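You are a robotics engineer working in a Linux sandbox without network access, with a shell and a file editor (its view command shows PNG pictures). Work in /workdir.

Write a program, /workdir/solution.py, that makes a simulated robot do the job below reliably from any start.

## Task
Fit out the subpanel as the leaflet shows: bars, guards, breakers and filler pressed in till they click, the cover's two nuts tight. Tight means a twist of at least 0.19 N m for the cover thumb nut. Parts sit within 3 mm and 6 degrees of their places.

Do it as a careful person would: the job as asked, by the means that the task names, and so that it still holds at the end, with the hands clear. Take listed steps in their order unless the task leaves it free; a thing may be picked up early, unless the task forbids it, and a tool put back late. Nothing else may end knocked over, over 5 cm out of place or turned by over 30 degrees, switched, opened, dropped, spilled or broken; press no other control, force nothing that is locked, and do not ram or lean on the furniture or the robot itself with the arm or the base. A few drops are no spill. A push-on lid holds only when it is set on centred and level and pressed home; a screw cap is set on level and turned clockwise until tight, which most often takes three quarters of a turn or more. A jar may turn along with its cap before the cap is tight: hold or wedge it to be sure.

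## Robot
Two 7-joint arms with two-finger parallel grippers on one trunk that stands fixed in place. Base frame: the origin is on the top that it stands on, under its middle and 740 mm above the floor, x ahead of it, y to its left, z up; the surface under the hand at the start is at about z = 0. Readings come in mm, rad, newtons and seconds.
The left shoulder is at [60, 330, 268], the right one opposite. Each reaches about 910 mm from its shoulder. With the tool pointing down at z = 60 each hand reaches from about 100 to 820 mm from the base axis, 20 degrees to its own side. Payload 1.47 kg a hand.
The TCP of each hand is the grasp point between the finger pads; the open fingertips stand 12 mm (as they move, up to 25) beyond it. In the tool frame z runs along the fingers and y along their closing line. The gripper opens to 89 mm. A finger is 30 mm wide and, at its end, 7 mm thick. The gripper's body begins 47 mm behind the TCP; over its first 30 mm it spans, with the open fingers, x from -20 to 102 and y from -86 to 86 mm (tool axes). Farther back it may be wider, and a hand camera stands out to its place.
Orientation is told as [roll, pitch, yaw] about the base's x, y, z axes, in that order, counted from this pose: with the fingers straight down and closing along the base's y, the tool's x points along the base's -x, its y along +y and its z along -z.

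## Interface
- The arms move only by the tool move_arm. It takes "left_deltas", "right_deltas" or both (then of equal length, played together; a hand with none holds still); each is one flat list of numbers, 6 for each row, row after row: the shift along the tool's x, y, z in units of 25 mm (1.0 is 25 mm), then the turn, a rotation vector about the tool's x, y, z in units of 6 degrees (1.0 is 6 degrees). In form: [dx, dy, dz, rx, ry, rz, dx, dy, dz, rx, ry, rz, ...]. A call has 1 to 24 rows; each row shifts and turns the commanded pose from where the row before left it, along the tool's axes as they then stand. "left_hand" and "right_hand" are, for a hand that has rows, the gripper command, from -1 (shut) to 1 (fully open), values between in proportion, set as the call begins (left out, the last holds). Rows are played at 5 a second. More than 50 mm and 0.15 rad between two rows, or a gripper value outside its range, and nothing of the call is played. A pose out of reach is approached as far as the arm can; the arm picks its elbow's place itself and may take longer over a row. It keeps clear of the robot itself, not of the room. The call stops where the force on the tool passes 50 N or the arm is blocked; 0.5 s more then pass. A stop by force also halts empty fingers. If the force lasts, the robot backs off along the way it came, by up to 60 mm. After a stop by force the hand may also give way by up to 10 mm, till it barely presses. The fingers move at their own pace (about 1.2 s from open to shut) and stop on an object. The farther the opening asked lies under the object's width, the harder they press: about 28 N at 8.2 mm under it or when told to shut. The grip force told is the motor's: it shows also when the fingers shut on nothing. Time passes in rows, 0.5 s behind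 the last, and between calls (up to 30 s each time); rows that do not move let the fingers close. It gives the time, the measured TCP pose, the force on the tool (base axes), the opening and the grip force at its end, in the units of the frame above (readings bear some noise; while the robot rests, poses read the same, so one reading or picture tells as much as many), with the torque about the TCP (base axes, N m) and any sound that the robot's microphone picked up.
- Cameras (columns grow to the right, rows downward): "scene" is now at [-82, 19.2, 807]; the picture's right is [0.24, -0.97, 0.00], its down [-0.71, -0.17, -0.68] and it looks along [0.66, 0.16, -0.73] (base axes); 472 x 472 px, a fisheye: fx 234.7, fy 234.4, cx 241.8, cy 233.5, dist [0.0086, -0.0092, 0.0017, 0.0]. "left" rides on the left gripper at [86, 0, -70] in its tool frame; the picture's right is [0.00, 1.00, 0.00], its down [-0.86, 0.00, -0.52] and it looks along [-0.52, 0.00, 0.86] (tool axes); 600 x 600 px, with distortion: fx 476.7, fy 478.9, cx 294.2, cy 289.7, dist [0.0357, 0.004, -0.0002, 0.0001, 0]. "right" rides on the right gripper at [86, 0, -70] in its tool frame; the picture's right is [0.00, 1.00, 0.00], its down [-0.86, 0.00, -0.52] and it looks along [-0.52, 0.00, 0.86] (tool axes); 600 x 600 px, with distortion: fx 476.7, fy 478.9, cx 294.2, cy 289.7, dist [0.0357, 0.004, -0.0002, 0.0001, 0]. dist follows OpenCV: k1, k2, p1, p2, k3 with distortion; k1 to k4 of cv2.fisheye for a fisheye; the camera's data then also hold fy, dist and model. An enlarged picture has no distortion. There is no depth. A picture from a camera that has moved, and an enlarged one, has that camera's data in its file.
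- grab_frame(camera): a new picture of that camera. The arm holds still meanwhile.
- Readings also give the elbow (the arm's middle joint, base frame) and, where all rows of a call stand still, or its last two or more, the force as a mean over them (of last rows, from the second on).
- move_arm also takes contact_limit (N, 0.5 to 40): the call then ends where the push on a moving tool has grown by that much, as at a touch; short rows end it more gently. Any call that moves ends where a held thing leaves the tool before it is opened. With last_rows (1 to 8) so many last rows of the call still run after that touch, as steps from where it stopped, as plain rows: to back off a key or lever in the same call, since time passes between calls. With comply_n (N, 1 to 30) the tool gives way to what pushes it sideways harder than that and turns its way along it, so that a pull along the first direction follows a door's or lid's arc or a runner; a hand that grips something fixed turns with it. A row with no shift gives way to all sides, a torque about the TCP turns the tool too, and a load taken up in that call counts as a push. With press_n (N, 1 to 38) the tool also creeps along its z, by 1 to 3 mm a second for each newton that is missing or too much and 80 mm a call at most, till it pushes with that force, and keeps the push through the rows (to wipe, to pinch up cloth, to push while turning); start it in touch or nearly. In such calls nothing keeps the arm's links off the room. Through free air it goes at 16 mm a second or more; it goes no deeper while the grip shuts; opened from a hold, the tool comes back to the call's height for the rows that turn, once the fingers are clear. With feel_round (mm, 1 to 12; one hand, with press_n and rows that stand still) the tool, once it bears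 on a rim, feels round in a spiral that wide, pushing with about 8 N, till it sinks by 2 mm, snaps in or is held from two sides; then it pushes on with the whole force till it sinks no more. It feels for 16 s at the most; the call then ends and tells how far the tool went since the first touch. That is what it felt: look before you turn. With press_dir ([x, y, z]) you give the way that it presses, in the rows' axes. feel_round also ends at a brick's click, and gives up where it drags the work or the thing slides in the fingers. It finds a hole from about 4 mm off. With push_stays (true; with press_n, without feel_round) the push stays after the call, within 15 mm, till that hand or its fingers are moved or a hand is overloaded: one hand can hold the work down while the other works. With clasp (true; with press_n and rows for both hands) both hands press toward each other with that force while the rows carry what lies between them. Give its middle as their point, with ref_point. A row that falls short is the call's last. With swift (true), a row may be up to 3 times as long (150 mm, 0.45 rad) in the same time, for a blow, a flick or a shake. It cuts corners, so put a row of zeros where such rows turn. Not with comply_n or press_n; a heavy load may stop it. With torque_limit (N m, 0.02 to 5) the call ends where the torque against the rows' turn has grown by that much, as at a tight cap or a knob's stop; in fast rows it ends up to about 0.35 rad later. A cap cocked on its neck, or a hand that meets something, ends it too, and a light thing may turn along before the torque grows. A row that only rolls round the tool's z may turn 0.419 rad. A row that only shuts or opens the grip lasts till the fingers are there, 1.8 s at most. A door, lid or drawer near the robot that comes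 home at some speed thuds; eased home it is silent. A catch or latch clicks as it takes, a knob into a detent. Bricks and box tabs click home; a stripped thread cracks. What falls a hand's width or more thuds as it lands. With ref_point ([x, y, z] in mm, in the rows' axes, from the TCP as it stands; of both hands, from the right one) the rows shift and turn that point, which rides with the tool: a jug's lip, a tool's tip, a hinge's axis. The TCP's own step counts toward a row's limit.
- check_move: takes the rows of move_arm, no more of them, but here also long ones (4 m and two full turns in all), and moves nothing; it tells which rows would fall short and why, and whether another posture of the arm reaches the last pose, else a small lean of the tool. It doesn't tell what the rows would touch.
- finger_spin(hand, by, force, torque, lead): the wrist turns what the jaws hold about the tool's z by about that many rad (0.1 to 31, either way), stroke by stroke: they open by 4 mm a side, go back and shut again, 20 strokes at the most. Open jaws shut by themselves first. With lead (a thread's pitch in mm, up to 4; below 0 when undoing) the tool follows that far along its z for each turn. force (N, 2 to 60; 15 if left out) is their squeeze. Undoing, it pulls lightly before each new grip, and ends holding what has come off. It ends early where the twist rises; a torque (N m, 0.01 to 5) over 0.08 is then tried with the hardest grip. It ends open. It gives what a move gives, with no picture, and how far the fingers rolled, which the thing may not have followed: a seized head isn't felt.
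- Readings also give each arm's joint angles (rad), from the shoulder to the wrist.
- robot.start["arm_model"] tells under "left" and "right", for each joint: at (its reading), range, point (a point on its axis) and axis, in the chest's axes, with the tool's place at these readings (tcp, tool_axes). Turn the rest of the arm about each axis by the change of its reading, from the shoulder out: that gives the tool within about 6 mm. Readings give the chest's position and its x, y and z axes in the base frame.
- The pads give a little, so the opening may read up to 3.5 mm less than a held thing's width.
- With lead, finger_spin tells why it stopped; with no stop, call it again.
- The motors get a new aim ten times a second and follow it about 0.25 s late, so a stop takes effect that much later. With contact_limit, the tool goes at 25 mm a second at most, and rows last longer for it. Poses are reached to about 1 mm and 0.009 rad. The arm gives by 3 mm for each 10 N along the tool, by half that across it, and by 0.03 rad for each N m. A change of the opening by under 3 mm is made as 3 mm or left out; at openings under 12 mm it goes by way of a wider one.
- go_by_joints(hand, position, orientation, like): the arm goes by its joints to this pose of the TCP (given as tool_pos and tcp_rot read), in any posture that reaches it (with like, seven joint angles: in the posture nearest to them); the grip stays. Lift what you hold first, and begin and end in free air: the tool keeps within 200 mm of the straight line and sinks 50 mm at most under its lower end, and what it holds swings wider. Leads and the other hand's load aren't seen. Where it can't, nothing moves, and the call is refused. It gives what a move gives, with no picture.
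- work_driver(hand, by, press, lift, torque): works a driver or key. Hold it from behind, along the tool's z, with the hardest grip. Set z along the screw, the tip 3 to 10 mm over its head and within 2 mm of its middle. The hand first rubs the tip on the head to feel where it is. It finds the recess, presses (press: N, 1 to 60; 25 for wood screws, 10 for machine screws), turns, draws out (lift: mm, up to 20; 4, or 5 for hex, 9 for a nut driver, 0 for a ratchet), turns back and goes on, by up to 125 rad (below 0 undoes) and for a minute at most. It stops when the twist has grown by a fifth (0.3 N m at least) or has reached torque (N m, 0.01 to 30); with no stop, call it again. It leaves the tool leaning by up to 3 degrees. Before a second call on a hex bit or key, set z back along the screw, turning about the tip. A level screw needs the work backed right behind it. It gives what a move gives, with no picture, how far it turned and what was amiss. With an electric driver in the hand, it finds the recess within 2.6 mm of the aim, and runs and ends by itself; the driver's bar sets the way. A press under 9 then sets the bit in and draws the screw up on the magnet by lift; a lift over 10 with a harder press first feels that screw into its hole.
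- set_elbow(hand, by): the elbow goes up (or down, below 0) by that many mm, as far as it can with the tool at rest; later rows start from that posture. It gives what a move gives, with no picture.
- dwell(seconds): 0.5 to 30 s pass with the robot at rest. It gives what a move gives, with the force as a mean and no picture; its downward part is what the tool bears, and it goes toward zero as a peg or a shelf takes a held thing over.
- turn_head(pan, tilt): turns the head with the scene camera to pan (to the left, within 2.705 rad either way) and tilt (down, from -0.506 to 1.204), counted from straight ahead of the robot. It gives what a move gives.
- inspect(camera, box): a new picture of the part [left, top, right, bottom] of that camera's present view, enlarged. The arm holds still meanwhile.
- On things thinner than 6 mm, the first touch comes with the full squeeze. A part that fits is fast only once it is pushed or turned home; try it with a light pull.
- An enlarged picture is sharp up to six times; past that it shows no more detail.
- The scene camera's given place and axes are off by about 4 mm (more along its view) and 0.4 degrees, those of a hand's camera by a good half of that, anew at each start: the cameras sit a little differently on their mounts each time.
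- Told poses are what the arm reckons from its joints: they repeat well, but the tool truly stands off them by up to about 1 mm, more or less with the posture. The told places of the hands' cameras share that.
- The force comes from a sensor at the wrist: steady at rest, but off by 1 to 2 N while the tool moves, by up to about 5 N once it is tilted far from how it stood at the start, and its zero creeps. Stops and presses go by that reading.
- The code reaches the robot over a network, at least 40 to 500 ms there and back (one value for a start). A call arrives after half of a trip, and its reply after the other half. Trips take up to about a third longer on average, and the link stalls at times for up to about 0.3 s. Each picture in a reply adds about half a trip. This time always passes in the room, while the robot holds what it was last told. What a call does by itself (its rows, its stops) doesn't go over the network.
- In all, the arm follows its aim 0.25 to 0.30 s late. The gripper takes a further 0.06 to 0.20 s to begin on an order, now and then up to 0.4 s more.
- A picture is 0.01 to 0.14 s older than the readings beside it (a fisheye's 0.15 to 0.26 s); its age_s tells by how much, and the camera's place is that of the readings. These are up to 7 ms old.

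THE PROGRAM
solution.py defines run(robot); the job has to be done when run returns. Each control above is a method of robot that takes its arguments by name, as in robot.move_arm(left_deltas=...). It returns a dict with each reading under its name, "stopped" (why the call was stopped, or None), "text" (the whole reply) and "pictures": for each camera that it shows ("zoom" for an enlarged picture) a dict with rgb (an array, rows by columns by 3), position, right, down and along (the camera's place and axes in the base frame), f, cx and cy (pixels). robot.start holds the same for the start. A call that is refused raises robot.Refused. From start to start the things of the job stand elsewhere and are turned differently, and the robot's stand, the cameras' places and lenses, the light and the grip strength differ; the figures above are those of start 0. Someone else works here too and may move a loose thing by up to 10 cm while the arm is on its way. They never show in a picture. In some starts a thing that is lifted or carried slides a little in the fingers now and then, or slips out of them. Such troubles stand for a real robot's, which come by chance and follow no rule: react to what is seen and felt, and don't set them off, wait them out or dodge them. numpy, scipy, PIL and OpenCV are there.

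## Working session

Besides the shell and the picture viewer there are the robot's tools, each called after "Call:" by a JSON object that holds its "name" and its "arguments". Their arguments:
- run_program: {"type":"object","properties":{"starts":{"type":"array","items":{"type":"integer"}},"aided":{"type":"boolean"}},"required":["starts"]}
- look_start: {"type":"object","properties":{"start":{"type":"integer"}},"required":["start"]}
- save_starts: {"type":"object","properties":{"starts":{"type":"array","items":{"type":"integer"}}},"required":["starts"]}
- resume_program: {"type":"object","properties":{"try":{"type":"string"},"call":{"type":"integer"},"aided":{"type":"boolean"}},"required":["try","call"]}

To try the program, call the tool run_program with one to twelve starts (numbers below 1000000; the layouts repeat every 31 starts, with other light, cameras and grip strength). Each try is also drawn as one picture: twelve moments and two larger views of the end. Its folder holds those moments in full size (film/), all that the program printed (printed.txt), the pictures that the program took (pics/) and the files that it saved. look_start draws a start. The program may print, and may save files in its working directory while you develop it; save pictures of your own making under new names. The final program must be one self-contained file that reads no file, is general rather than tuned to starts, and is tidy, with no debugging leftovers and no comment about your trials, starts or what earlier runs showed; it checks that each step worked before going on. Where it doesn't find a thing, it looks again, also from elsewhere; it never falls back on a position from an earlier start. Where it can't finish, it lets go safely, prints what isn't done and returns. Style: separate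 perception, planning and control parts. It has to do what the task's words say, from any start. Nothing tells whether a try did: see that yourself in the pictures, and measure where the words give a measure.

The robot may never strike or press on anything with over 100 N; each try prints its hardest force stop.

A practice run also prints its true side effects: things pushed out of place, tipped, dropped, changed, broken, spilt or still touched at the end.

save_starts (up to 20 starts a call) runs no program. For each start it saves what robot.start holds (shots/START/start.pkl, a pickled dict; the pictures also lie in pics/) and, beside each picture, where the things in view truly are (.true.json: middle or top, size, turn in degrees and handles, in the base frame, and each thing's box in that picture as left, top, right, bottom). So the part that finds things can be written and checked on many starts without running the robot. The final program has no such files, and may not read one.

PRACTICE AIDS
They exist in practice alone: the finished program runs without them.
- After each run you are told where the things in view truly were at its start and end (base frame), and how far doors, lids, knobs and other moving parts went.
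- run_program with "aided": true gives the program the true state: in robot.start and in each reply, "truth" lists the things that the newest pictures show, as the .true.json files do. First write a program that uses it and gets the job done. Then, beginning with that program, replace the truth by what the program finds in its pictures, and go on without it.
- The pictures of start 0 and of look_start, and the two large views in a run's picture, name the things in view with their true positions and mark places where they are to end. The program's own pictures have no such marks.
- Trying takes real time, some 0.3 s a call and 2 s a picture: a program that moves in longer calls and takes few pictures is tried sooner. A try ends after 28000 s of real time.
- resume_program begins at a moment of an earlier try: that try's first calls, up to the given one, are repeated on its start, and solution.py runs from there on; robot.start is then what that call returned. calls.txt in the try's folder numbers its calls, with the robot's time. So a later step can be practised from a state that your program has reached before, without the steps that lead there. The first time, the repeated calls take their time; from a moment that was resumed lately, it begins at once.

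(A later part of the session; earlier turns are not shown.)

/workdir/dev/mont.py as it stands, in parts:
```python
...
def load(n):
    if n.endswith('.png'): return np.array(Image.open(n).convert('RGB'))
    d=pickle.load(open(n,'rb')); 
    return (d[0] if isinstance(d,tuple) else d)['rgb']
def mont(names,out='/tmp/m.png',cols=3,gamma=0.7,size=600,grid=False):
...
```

Call:
{"name": "run_program", "arguments": {"starts": [22,23,24,25,26,27,28,29,30], "aided": true}}

```text
start 22: the program ran to its end; ended at 29 s after 24 calls; force stops 0; side effects: none; picture: runs/010_start22/film.png
truly, at the start (base frame, mm): subpanel cover middle [313.0, -430.0, 11.0], turned 8.0 degrees; neutral bar middle [68.0, 152.0, 7.0], turned -22.0 degrees; ground bar middle [259.0, 79.0, 7.0], turned 85.0 degrees; lug guard middle [392.0, 198.0, 10.0], turned -69.0 degrees; lug guard middle [169.0, 249.0, 10.0], turned -8.0 degrees; main breaker middle [620.0, 205.0, 25.0], turned -14.0 degrees; blue-handled breaker middle [303.0, 360.0, 12.0], turned 122.0 degrees; red-handled breaker middle [401.0, 308.0, 12.0], turned -159.0 degrees; red-handled breaker middle [295.0, 228.0, 12.0], turned 172.0 degrees; blue-handled breaker middle [410.0, 88.0, 12.0], turned -164.0 degrees; ground fault breaker middle [166.0, 13.0, 12.0], turned 146.0 degrees; filler plate middle [505.0, 194.0, 9.0], turned -115.0 degrees; subpanel leaflet middle [620.0, -157.0, 133.0], turned -89.0 degrees
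truly, at the end (base frame, mm): subpanel cover middle [313.0, -430.0, 11.0], turned 8.0 degrees; neutral bar middle [68.0, 152.0, 7.0], turned -22.0 degrees; ground bar middle [259.0, 79.0, 7.0], turned 85.0 degrees; lug guard middle [392.0, 198.0, 10.0], turned -69.0 degrees; lug guard middle [169.0, 249.0, 10.0], turned -8.0 degrees; main breaker middle [620.0, 205.0, 25.0], turned -14.0 degrees; blue-handled breaker middle [303.0, 360.0, 12.0], turned 122.0 degrees; red-handled breaker middle [401.0, 308.0, 12.0], turned -159.0 degrees; red-handled breaker middle [295.0, 228.0, 12.0], turned 172.0 degrees; blue-handled breaker middle [410.0, 88.0, 12.0], turned -164.0 degrees; ground fault breaker middle [166.0, 13.0, 12.0], turned 146.0 degrees; filler plate middle [505.0, 194.0, 9.0], turned -115.0 degrees; cover thumb nut middle [173.0, 122.0, 7.0], turned -120.0 degrees; cover thumb nut middle [194.0, -150.0, 7.0], turned 86.0 degrees

start 23: the program ran to its end; ended at 31 s after 24 calls; force stops 0; side effects: none; picture: runs/010_start23/film.png
truly, at the start (base frame, mm): subpanel cover middle [320.0, 57.0, 11.0], turned -6.0 degrees; neutral bar middle [144.0, 600.0, 7.0], turned 17.0 degrees; ground bar middle [260.0, 569.0, 7.0], turned -115.0 degrees; lug guard middle [437.0, 524.0, 10.0], turned 37.0 degrees; lug guard middle [155.0, 741.0, 10.0], turned 90.0 degrees; main breaker middle [535.0, 654.0, 37.0], turned -82.0 degrees; blue-handled breaker middle [415.0, 619.0, 12.0], turned -169.0 degrees; red-handled breaker middle [470.0, 829.0, 12.0], turned -45.0 degrees; red-handled breaker middle [87.0, 472.0, 12.0], turned 89.0 degrees; blue-handled breaker middle [53.0, 764.0, 12.0], turned 50.0 degrees; ground fault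 breaker middle [349.0, 723.0, 12.0], turned 8.0 degrees; filler plate middle [456.0, 749.0, 9.0], turned -101.0 degrees; cover thumb nut middle [323.0, 647.0, 7.0], turned 105.0 degrees; cover thumb nut middle [499.0, 512.0, 7.0], turned 151.0 degrees; blue pex pipe middle [380.0, -160.0, 53.0], turned -90.0 degrees; red pex pipe middle [380.0, -210.0, 53.0], turned -90.0 degrees
truly, at the end (base frame, mm): subpanel cover middle [320.0, 57.0, 11.0], turned -6.0 degrees; neutral bar middle [144.0, 600.0, 7.0], turned 17.0 degrees; lug guard middle [155.0, 741.0, 10.0], turned 90.0 degrees; main breaker middle [535.0, 654.0, 37.0], turned -82.0 degrees; red-handled breaker middle [87.0, 472.0, 12.0], turned 89.0 degrees; blue-handled breaker middle [53.0, 764.0, 12.0], turned 50.0 degrees; ground fault breaker middle [349.0, 723.0, 12.0], turned 8.0 degrees; cover thumb nut middle [323.0, 647.0, 7.0], turned 105.0 degrees; cover thumb nut middle [499.0, 512.0, 7.0], turned 151.0 degrees

start 24: the program ran to its end; ended at 31 s after 24 calls; force stops 0; side effects: none; picture: runs/010_start24/film.png
truly, at the start (base frame, mm): subpanel cover middle [335.0, -260.0, 11.0], turned -25.0 degrees; neutral bar middle [328.0, 478.0, 7.0], turned 124.0 degrees; ground bar middle [183.0, 31.0, 7.0], turned 25.0 degrees; lug guard middle [432.0, 232.0, 10.0], turned -104.0 degrees; main breaker middle [505.0, 363.0, 25.0], turned -50.0 degrees; blue-handled breaker middle [257.0, 269.0, 12.0], turned 36.0 degrees; red-handled breaker middle [394.0, 362.0, 12.0], turned -56.0 degrees; red-handled breaker middle [479.0, 158.0, 12.0], turned -81.0 degrees; blue-handled breaker middle [348.0, 255.0, 12.0], turned 178.0 degrees; ground fault breaker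 middle [459.0, 485.0, 12.0], turned 119.0 degrees; filler plate middle [114.0, 234.0, 9.0], turned 178.0 degrees; cover thumb nut middle [484.0, 256.0, 7.0], turned -134.0 degrees; subpanel leaflet middle [634.0, 80.0, 133.0], turned -90.0 degrees
truly, at the end (base frame, mm): subpanel cover middle [335.0, -260.0, 11.0], turned -25.0 degrees; neutral bar middle [328.0, 478.0, 7.0], turned 124.0 degrees; ground bar middle [183.0, 31.0, 7.0], turned 25.0 degrees; lug guard middle [219.0, 358.0, 10.0], turned -118.0 degrees; main breaker middle [505.0, 363.0, 25.0], turned -50.0 degrees; blue-handled breaker middle [257.0, 269.0, 12.0], turned 36.0 degrees; red-handled breaker middle [394.0, 362.0, 12.0], turned -56.0 degrees; red-handled breaker middle [479.0, 158.0, 12.0], turned -81.0 degrees; blue-handled breaker middle [348.0, 255.0, 12.0], turned 178.0 degrees; ground fault breaker middle [459.0, 485.0, 12.0], turned 119.0 degrees; filler plate middle [114.0, 234.0, 9.0], turned 178.0 degrees; cover thumb nut middle [133.0, 411.0, 7.0], turned 148.0 degrees

start 25: the program ran to its end; ended at 31 s after 24 calls; force stops 0; side effects: none; picture: runs/010_start25/film.png
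truly, at the start (base frame, mm): subpanel cover middle [244.0, 54.0, 11.0], turned 170.0 degrees; neutral bar middle [303.0, 619.0, 7.0], turned 91.0 degrees; ground bar middle [599.0, 750.0, 7.0], turned 57.0 degrees; lug guard middle [524.0, 642.0, 10.0], turned -44.0 degrees; lug guard middle [415.0, 736.0, 10.0], turned 178.0 degrees; main breaker middle [469.0, 541.0, 25.0], turned -172.0 degrees; blue-handled breaker middle [51.0, 644.0, 12.0], turned -12.0 degrees; red-handled breaker middle [324.0, 780.0, 12.0], turned 49.0 degrees; red-handled breaker middle [467.0, 309.0, 12.0], turned -159.0 degrees; blue-handled breaker middle [226.0, 622.0, 12.0], turned 55.0 degrees; ground fault breaker middle [384.0, 653.0, 12.0], turned 68.0 degrees; filler plate middle [150.0, 824.0, 9.0], turned 112.0 degrees; cover thumb nut middle [168.0, 473.0, 7.0], turned -145.0 degrees; cover thumb nut middle [201.0, 521.0, 7.0], turned -129.0 degrees; blue pex pipe middle [380.0, -160.0, 53.0], turned -90.0 degrees; red pex pipe middle [380.0, -210.0, 53.0], turned -90.0 degrees
truly, at the end (base frame, mm): subpanel cover middle [244.0, 54.0, 11.0], turned 170.0 degrees; neutral bar middle [303.0, 619.0, 7.0], turned 91.0 degrees; main breaker middle [469.0, 541.0, 25.0], turned -172.0 degrees; blue-handled breaker middle [51.0, 644.0, 12.0], turned -12.0 degrees; red-handled breaker middle [324.0, 780.0, 12.0], turned 49.0 degrees; red-handled breaker middle [467.0, 309.0, 12.0], turned -159.0 degrees; blue-handled breaker middle [226.0, 622.0, 12.0], turned 55.0 degrees; filler plate middle [150.0, 824.0, 9.0], turned 112.0 degrees; cover thumb nut middle [168.0, 473.0, 7.0], turned -145.0 degrees; cover thumb nut middle [201.0, 521.0, 7.0], turned -129.0 degrees

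start 26: the program ran to its end; ended at 29 s after 24 calls; force stops 0; side effects: none; picture: runs/010_start26/film.png
truly, at the start (base frame, mm): subpanel cover middle [264.0, -76.0, 11.0], turned -160.0 degrees; ground bar middle [478.0, 289.0, 7.0], turned 135.0 degrees; lug guard middle [342.0, 551.0, 10.0], turned -170.0 degrees; main breaker middle [466.0, 419.0, 25.0], turned -128.0 degrees; blue-handled breaker middle [469.0, 523.0, 12.0], turned -104.0 degrees; red-handled breaker middle [257.0, 656.0, 12.0], turned 125.0 degrees; red-handled breaker middle [357.0, 646.0, 12.0], turned 117.0 degrees; blue-handled breaker middle [493.0, 674.0, 12.0], turned -10.0 degrees; ground fault breaker middle [588.0, 576.0, 12.0], turned 136.0 degrees; subpanel leaflet middle [634.0, 280.0, 133.0], turned -90.0 degrees; blue pex pipe middle [380.0, -260.0, 53.0], turned -90.0 degrees
truly, at the end (base frame, mm): subpanel cover middle [264.0, -76.0, 11.0], turned -160.0 degrees; neutral bar middle [137.0, 432.0, 7.0], turned 179.0 degrees; ground bar middle [478.0, 289.0, 7.0], turned 135.0 degrees; lug guard middle [126.0, 696.0, 10.0], turned 28.0 degrees; main breaker middle [466.0, 419.0, 25.0], turned -128.0 degrees; blue-handled breaker middle [469.0, 523.0, 12.0], turned -104.0 degrees; red-handled breaker middle [257.0, 656.0, 12.0], turned 125.0 degrees; red-handled breaker middle [357.0, 646.0, 12.0], turned 117.0 degrees; ground fault breaker middle [588.0, 576.0, 12.0], turned 136.0 degrees; filler plate middle [106.0, 521.0, 9.0], turned -153.0 degrees

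start 27: the program ran to its end; ended at 35 s after 24 calls; force stops 0; side effects: none; picture: runs/010_start27/film.png
truly, at the start (base frame, mm): subpanel cover middle [250.0, -85.0, 11.0], turned -18.0 degrees; neutral bar middle [280.0, 593.0, 8.0], turned -97.0 degrees; ground bar middle [161.0, 542.0, 7.0], turned -28.0 degrees; lug guard middle [466.0, 373.0, 10.0], turned 120.0 degrees; lug guard middle [343.0, 551.0, 10.0], turned 11.0 degrees; main breaker middle [547.0, 503.0, 25.0], turned 36.0 degrees; blue-handled breaker middle [512.0, 617.0, 12.0], turned 171.0 degrees; red-handled breaker middle [342.0, 758.0, 12.0], turned -59.0 degrees; red-handled breaker middle [219.0, 446.0, 12.0], turned 71.0 degrees; blue-handled breaker middle [513.0, 723.0, 12.0], turned 71.0 degrees; ground fault breaker middle [130.0, 229.0, 12.0], turned -51.0 degrees; filler plate middle [81.0, 600.0, 9.0], turned -23.0 degrees; cover thumb nut middle [226.0, 720.0, 7.0], turned -29.0 degrees; subpanel leaflet middle [611.0, 185.0, 133.0], turned -88.0 degrees; blue pex pipe middle [380.0, -260.0, 53.0], turned -90.0 degrees
truly, at the end (base frame, mm): subpanel cover middle [250.0, -85.0, 11.0], turned -18.0 degrees; ground bar middle [161.0, 542.0, 7.0], turned -28.0 degrees; main breaker middle [547.0, 503.0, 25.0], turned 36.0 degrees; blue-handled breaker middle [512.0, 617.0, 12.0], turned 171.0 degrees; red-handled breaker middle [219.0, 446.0, 12.0], turned 71.0 degrees; ground fault breaker middle [130.0, 229.0, 12.0], turned -51.0 degrees; filler plate middle [81.0, 600.0, 9.0], turned -23.0 degrees; cover thumb nut middle [226.0, 720.0, 7.0], turned -29.0 degrees

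start 28: the program ran to its end; ended at 33 s after 24 calls; force stops 0; side effects: none; picture: runs/010_start28/film.png
truly, at the start (base frame, mm): subpanel cover middle [319.0, -443.0, 11.0], turned 174.0 degrees; neutral bar middle [51.0, 182.0, 7.0], turned -73.0 degrees; ground bar middle [192.0, 32.0, 7.0], turned 175.0 degrees; lug guard middle [272.0, 54.0, 10.0], turned 82.0 degrees; lug guard middle [413.0, 297.0, 10.0], turned 96.0 degrees; main breaker middle [500.0, 342.0, 25.0], turned 59.0 degrees; blue-handled breaker middle [353.0, 96.0, 12.0], turned 73.0 degrees; red-handled breaker middle [486.0, 82.0, 12.0], turned 72.0 degrees; red-handled breaker middle [201.0, 209.0, 12.0], turned 32.0 degrees; blue-handled breaker middle [411.0, 215.0, 12.0], turned 16.0 degrees; ground fault breaker middle [485.0, -73.0, 37.0], turned -4.0 degrees; filler plate middle [213.0, 128.0, 9.0], turned 60.0 degrees; cover thumb nut middle [303.0, 220.0, 7.0], turned -41.0 degrees; cover thumb nut middle [511.0, 171.0, 7.0], turned -61.0 degrees; subpanel leaflet middle [634.0, -120.0, 133.0], turned -90.0 degrees
truly, at the end (base frame, mm): subpanel cover middle [319.0, -443.0, 11.0], turned 174.0 degrees; neutral bar middle [51.0, 182.0, 7.0], turned -73.0 degrees; ground bar middle [192.0, 32.0, 7.0], turned 175.0 degrees; lug guard middle [272.0, 54.0, 10.0], turned 82.0 degrees; lug guard middle [413.0, 297.0, 10.0], turned 96.0 degrees; main breaker middle [500.0, 342.0, 25.0], turned 59.0 degrees; blue-handled breaker middle [353.0, 96.0, 12.0], turned 73.0 degrees; red-handled breaker middle [486.0, 82.0, 12.0], turned 72.0 degrees; red-handled breaker middle [201.0, 209.0, 12.0], turned 32.0 degrees; blue-handled breaker middle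 [411.0, 215.0, 12.0], turned 16.0 degrees; ground fault breaker middle [485.0, -73.0, 37.0], turned -4.0 degrees; filler plate middle [213.0, 128.0, 9.0], turned 60.0 degrees; cover thumb nut middle [303.0, 220.0, 7.0], turned -41.0 degrees

start 29: the program ran to its end; ended at 31 s after 24 calls; force stops 0; side effects: none; picture: runs/010_start29/film.png
truly, at the start (base frame, mm): subpanel cover middle [374.0, -483.0, 11.0], turned -172.0 degrees; neutral bar middle [300.0, 196.0, 7.0], turned -91.0 degrees; ground bar middle [425.0, 304.0, 7.0], turned -93.0 degrees; lug guard middle [148.0, 198.0, 10.0], turned 89.0 degrees; lug guard middle [517.0, 240.0, 10.0], turned 11.0 degrees; main breaker middle [450.0, 57.0, 25.0], turned 77.0 degrees; blue-handled breaker middle [597.0, 192.0, 12.0], turned -90.0 degrees; red-handled breaker middle [283.0, 378.0, 12.0], turned 89.0 degrees; red-handled breaker middle [476.0, -247.0, 12.0], turned -15.0 degrees; blue-handled breaker middle [217.0, 61.0, 12.0], turned -84.0 degrees; ground fault breaker middle [398.0, 182.0, 12.0], turned 160.0 degrees; filler plate middle [60.0, 216.0, 9.0], turned 164.0 degrees; cover thumb nut middle [169.0, -191.0, 7.0], turned -5.0 degrees; subpanel leaflet middle [634.0, -120.0, 133.0], turned -90.0 degrees
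truly, at the end (base frame, mm): subpanel cover middle [374.0, -483.0, 11.0], turned -172.0 degrees; neutral bar middle [300.0, 196.0, 7.0], turned -91.0 degrees; ground bar middle [425.0, 304.0, 7.0], turned -93.0 degrees; lug guard middle [148.0, 198.0, 10.0], turned 89.0 degrees; lug guard middle [517.0, 240.0, 10.0], turned 11.0 degrees; main breaker middle [450.0, 57.0, 25.0], turned 77.0 degrees; blue-handled breaker middle [597.0, 192.0, 12.0], turned -90.0 degrees; red-handled breaker middle [283.0, 378.0, 12.0], turned 89.0 degrees; red-handled breaker middle [476.0, -247.0, 12.0], turned -15.0 degrees; blue-handled breaker middle [217.0, 61.0, 12.0], turned -84.0 degrees; ground fault breaker middle [398.0, 182.0, 12.0], turned 160.0 degrees; filler plate middle [60.0, 216.0, 9.0], turned 164.0 degrees; cover thumb nut middle [169.0, -191.0, 7.0], turned -5.0 degrees; cover thumb nut middle [248.0, 176.0, 7.0], turned -91.0 degrees

start 30: the program ran to its end; ended at 27 s after 22 calls; force stops 0; side effects: none; picture: runs/010_start30/film.png
truly, at the start (base frame, mm): subpanel cover middle [294.0, -270.0, 11.0], turned 175.0 degrees; ground bar middle [493.0, -76.0, 7.0], turned 52.0 degrees; lug guard middle [143.0, -70.0, 10.0], turned -41.0 degrees; lug guard middle [354.0, 370.0, 10.0], turned 5.0 degrees; main breaker middle [290.0, 462.0, 25.0], turned -19.0 degrees; blue-handled breaker middle [431.0, 310.0, 12.0], turned 75.0 degrees; red-handled breaker middle [169.0, 217.0, 12.0], turned -142.0 degrees; red-handled breaker middle [255.0, 337.0, 12.0], turned -97.0 degrees; blue-handled breaker middle [444.0, 201.0, 12.0], turned 12.0 degrees; ground fault breaker middle [473.0, 444.0, 12.0], turned 38.0 degrees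; filler plate middle [648.0, 314.0, 9.0], turned 23.0 degrees; subpanel leaflet middle [634.0, 30.0, 133.0], turned -90.0 degrees
truly, at the end (base frame, mm): subpanel cover middle [294.0, -270.0, 11.0], turned 175.0 degrees; neutral bar middle [152.0, 438.0, 7.0], turned -118.0 degrees; ground bar middle [493.0, -76.0, 7.0], turned 52.0 degrees; lug guard middle [143.0, -70.0, 10.0], turned -41.0 degrees; lug guard middle [354.0, 370.0, 10.0], turned 5.0 degrees; main breaker middle [290.0, 462.0, 25.0], turned -19.0 degrees; blue-handled breaker middle [431.0, 310.0, 12.0], turned 75.0 degrees; red-handled breaker middle [169.0, 217.0, 12.0], turned -142.0 degrees; red-handled breaker middle [255.0, 337.0, 12.0], turned -97.0 degrees; blue-handled breaker middle [444.0, 201.0, 12.0], turned 12.0 degrees; ground fault breaker middle [473.0, 444.0, 12.0], turned 38.0 degrees; filler plate middle [648.0, 314.0, 9.0], turned 23.0 degrees; cover thumb nut middle [274.0, 195.0, 7.0], turned 126.0 degrees; cover thumb nut middle [205.0, 142.0, 7.0], turned -151.0 degrees
```

```bash
cd /workdir; mkdir -p data; for s in $(seq 0 30); do cp runs/0{08,09,10}_start$s/survey.pkl data/survey$s.pkl 2>/dev/null; done; cat > dev/data.py <<'E'
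import pickle,io,numpy as np
from PIL import Image
def unpack(p):
    p=dict(p); p['rgb']=np.array(Image.open(io.BytesIO(p.pop('png')))); return p
def survey(s):
    d=pickle.load(open(f'/workdir/data/survey{s}.pkl','rb'))
    tr={}
    for r in d['out']:
        r['pic']=unpack(r['pic'])
        t=r['truth']; t=t['things'] if isinstance(t,dict) else t
        for o in t or []: tr[(o['name'],tuple(o['centre']))]=o
    d['truth']=list(tr.values()); d['by']={r['tag']:r for r in d['out']}
    return d
E
python3 - <<'E'
import sys; sys.path.insert(0,'dev')
from data import *; from mont import mont
ims=[]
import collections
for s in range(31):
    d=survey(s)
    c=collections.Counter(o['name'] for o in d['truth'] if 'pipe' not in o['name'])
    lf=[(o['centre'],o['yaw']) for o in d['truth'] if 'leaflet' in o['name']]
    print(s,sum(v for k,v in c.items() if any(w in k for w in('breaker',' bar','guard','thumb','filler','cover'))),lf)
    if 'leaf' in d['by']: ims.append(d['by']['leaf']['pic']['rgb'][150:330,150:400].copy())
import cv2
ims=[cv2.copyMakeBorder(i,0,70,0,0,0) for i in ims]
mont(ims,'/tmp/m.png',cols=7,size=270)
d=survey(0); print(set(o['name'] for s in (0,1,5,17) for o in survey(s)['truth']))
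mont([r['pic']['rgb'] for r in d['out']],'/tmp/m1.png',cols=4,size=470,gamma=0.8)
E
```

```text
Traceback (most recent call last):
  File "<stdin>", line 6, in <module>
  File "/workdir/dev/data.py", line 6, in survey
    d=pickle.load(open(f'/workdir/data/survey{s}.pkl','rb'))
                  ~~~~^^^^^^^^^^^^^^^^^^^^^^^^^^^^^^^^^^^^^
FileNotFoundError: [Errno 2] No such file or directory: '/workdir/data/survey0.pkl'
```

View /tmp/m.png

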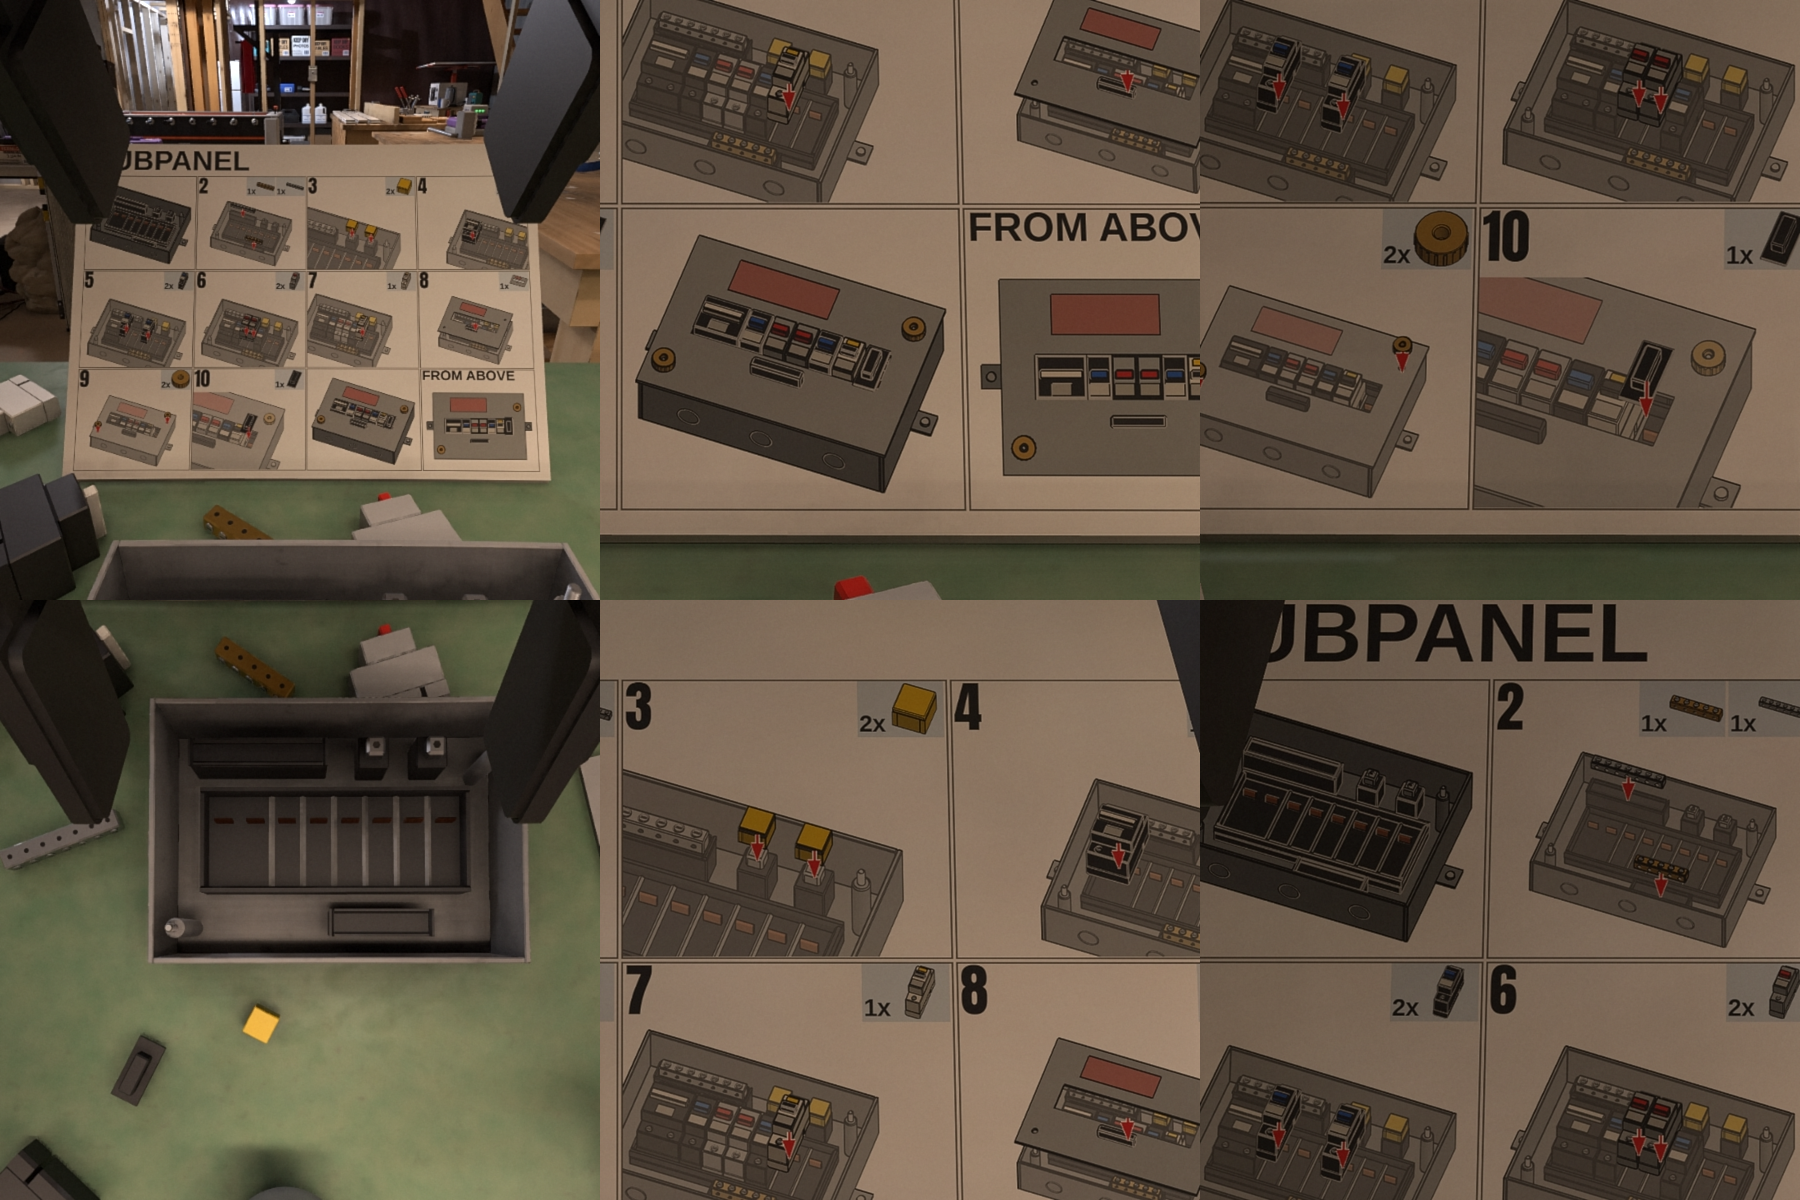

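View /tmp/m1.png

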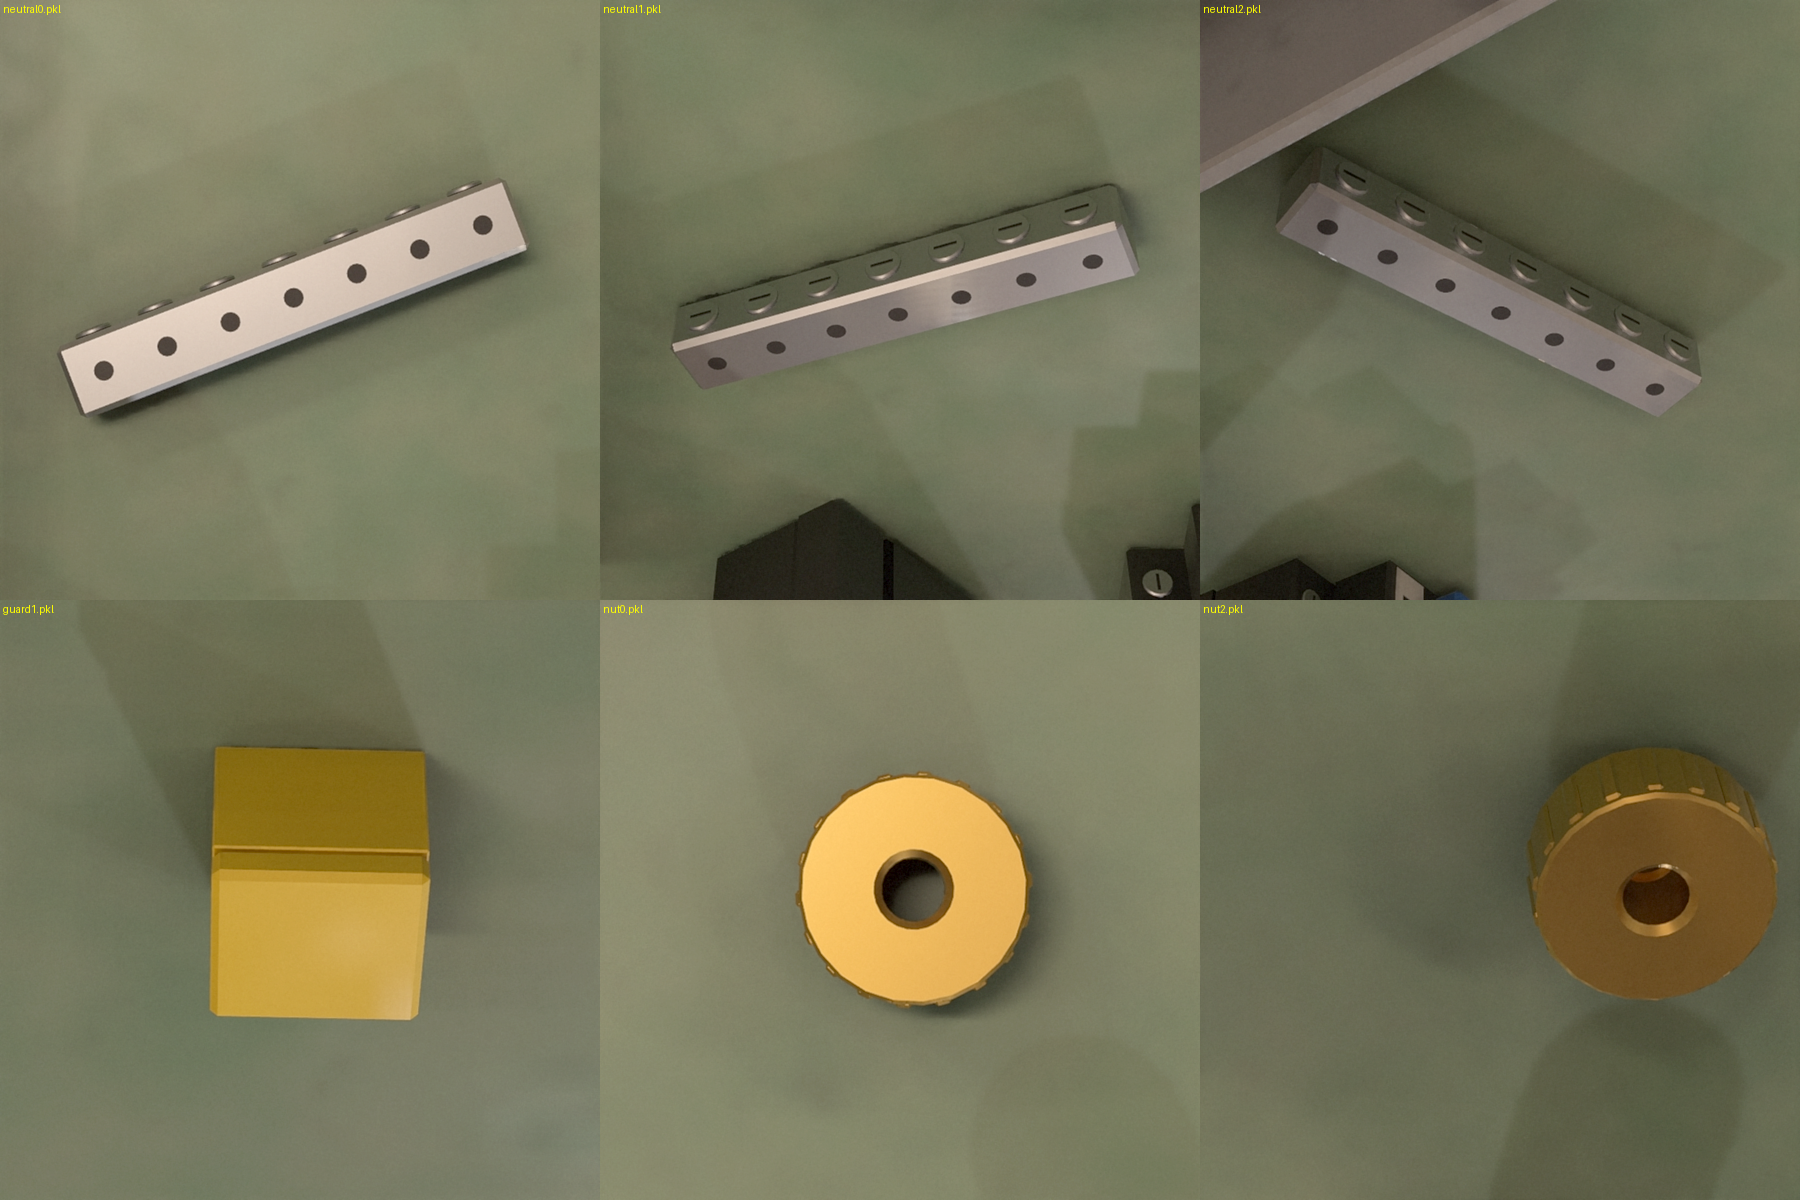

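```bash
cd /workdir; ls -la runs/008_start0 runs/008_start0/pics | head -50; cat runs/008_start0/printed.txt; cat runs/008_start0/calls.txt | tr '\n' ';'
```

```text
runs/008_start0:
total 5288
drwxr-xr-x  4 agent agent    4096 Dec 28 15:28 .
drwxr-xr-x 38 agent agent    4096 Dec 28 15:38 ..
-rw-r--r--  1 agent agent     492 Jan  1  1970 calls.txt
drwxr-xr-x  2 agent agent    4096 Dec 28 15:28 film
-rw-r--r--  1 agent agent 1009257 Jan  1  1970 film.png
drwxr-xr-x  2 agent agent    4096 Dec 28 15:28 pics
-rw-r--r--  1 agent agent       0 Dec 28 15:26 printed.txt
-rw-r--r--  1 agent agent    6746 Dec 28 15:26 solution.py
-rw-r--r--  1 agent agent 4373459 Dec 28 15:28 survey.pkl

runs/008_start0/pics:
total 5732
drwxr-xr-x 2 agent agent   4096 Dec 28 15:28 .
drwxr-xr-x 4 agent agent   4096 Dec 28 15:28 ..
-rw-r--r-- 1 agent agent    271 Jan  1  1970 000_left.json
-rw-r--r-- 1 agent agent 489061 Jan  1  1970 000_left.png
-rw-r--r-- 1 agent agent    263 Jan  1  1970 000_right.json
-rw-r--r-- 1 agent agent 390840 Jan  1  1970 000_right.png
-rw-r--r-- 1 agent agent    266 Jan  1  1970 000_scene.json
-rw-r--r-- 1 agent agent 302366 Jan  1  1970 000_scene.png
-rw-r--r-- 1 agent agent    271 Jan  1  1970 005_right.json
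-rw-r--r-- 1 agent agent 461386 Jan  1  1970 005_right.png
-rw-r--r-- 1 agent agent    274 Jan  1  1970 007_right.json
-rw-r--r-- 1 agent agent 466395 Jan  1  1970 007_right.png
-rw-r--r-- 1 agent agent    272 Jan  1  1970 011_left.json
-rw-r--r-- 1 agent agent 503545 Jan  1  1970 011_left.png
-rw-r--r-- 1 agent agent    271 Jan  1  1970 014_left.json
-rw-r--r-- 1 agent agent 508456 Jan  1  1970 014_left.png
-rw-r--r-- 1 agent agent    273 Jan  1  1970 016_left.json
-rw-r--r-- 1 agent agent 541515 Jan  1  1970 016_left.png
-rw-r--r-- 1 agent agent    272 Jan  1  1970 018_left.json
-rw-r--r-- 1 agent agent 489983 Jan  1  1970 018_left.png
-rw-r--r-- 1 agent agent    266 Jan  1  1970 021_left.json
-rw-r--r-- 1 agent agent 467944 Jan  1  1970 021_left.png
-rw-r--r-- 1 agent agent    267 Jan  1  1970 024_scene.json
-rw-r--r-- 1 agent agent 293004 Jan  1  1970 024_scene.png
-rw-r--r-- 1 agent agent    194 Jan  1  1970 025_zoom.json
-rw-r--r-- 1 agent agent 273762 Jan  1  1970 025_zoom.png
-rw-r--r-- 1 agent agent    193 Jan  1  1970 026_zoom.json
-rw-r--r-- 1 agent agent 294543 Jan  1  1970 026_zoom.png
-rw-r--r-- 1 agent agent    194 Jan  1  1970 028_zoom.json
-rw-r--r-- 1 agent agent 298353 Jan  1  1970 028_zoom.png
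1 1.6 s move_arm;2 2.6 s move_arm;3 6.2 s go_by_joints;4 6.4 s grab_frame;5 8.8 s go_by_joints;6 9.0 s grab_frame;7 11.9 s go_by_joints;8 16.1 s go_by_joints;9 16.4 s grab_frame;10 18.7 s go_by_joints;11 18.9 s grab_frame;12 21.1 s go_by_joints;13 21.3 s grab_frame;14 23.4 s go_by_joints;15 23.6 s grab_frame;16 25.8 s go_by_joints;17 26.0 s grab_frame;18 28.3 s go_by_joints;19 29.6 s turn_head;20 29.8 s grab_frame;21 30.2 s inspect;22 30.7 s inspect;23 32.3 s turn_head;24 32.5 s inspect;
```

```bash
cd /workdir; for f in runs/0{08,09,10}_start*/survey.pkl; do s=$(echo $f | sed 's/.*_start\([0-9]*\).*/\1/'); cp $f data/survey$s.pkl; done; ls data | wc -l
python3 - <<'E'
import sys; sys.path.insert(0,'dev')
from data import *; from mont import mont
ims=[]
import collections
for s in range(31):
    d=survey(s)
    c=collections.Counter(o['name'] for o in d['truth'] if 'pipe' not in o['name'])
    lf=[(o['centre'],o['yaw']) for o in d['truth'] if 'leaflet' in o['name']]
    print(s,sum(v for k,v in c.items() if any(w in k for w in('breaker',' bar','guard','thumb','filler','cover'))),lf,end='; ')
    if 'leaf' in d['by']: ims.append(d['by']['leaf']['pic']['rgb'][110:360,130:380].copy())
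mont(ims,'/tmp/m.png',cols=7,size=250)
d=survey(0); print(set(o['name'] for s in (0,1,5,17) for o in survey(s)['truth']))
mont([r['pic']['rgb'] for r in d['out']],'/tmp/m1.png',cols=4,size=450,gamma=0.8)
E
```

```text
31
0 14 [([599.0, -390.0, 133.0], -90.0), ([605.0, 449.0, 133.0], -93.0)]; 1 14 [([599.0, -490.0, 133.0], -90.0), ([622.0, 372.0, 133.0], -91.0)]; 2 14 []; 3 14 []; 4 14 [([549.0, -440.0, 133.0], -90.0), ([584.0, 430.0, 133.0], -90.0)]; 5 14 [([634.0, 280.0, 133.0], -90.0)]; 6 14 [([549.0, -440.0, 133.0], -90.0), ([575.0, 405.0, 133.0], -91.0)]; 7 14 []; 8 14 [([634.0, 80.0, 133.0], -90.0)]; 9 14 [([599.0, -490.0, 133.0], -90.0), ([634.0, 380.0, 133.0], -90.0)]; 10 14 [([599.0, -490.0, 133.0], -90.0), ([634.0, 380.0, 133.0], -90.0)]; 11 14 [([634.0, 280.0, 133.0], -90.0)]; 12 14 [([634.0, 280.0, 133.0], -90.0)]; 13 14 [([634.0, 80.0, 133.0], -90.0)]; 14 14 [([634.0, 180.0, 133.0], -90.0)]; 15 14 [([549.0, -440.0, 133.0], -90.0), ([584.0, 430.0, 133.0], -90.0)]; 16 14 [([618.0, 114.0, 133.0], -92.0)]; 17 14 [([634.0, -120.0, 133.0], -90.0)]; 18 14 []; 19 14 [([618.0, -96.0, 133.0], -89.0)]; 20 14 [([634.0, 280.0, 133.0], -90.0)]; 21 14 [([634.0, -120.0, 133.0], -90.0)]; 22 14 [([620.0, -157.0, 133.0], -89.0)]; 23 14 [([599.0, -490.0, 133.0], -90.0), ([634.0, 380.0, 133.0], -90.0)]; 24 14 [([634.0, 80.0, 133.0], -90.0)]; 25 14 [([599.0, -490.0, 133.0], -90.0), ([634.0, 380.0, 133.0], -90.0)]; 26 14 [([599.0, -590.0, 133.0], -90.0), ([634.0, 280.0, 133.0], -90.0)]; 27 14 [([611.0, 185.0, 133.0], -88.0)]; 28 14 [([634.0, -120.0, 133.0], -90.0)]; 29 14 [([634.0, -120.0, 133.0], -90.0)]; 30 14 []; {'red-handled breaker', 'valve dust cap', 'filler plate', 'subpanel cover', 'manifold leaflet', 'air fill valve', 'ground fault breaker', 'main breaker', 'pipe stopper',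 'cover thumb nut', 'white pex pipe', 'neutral bar', 'subpanel leaflet', 'lug guard', 'red pex pipe', 'water manifold', 'ground bar', 'blue-handled breaker', 'blue pex pipe'}
```

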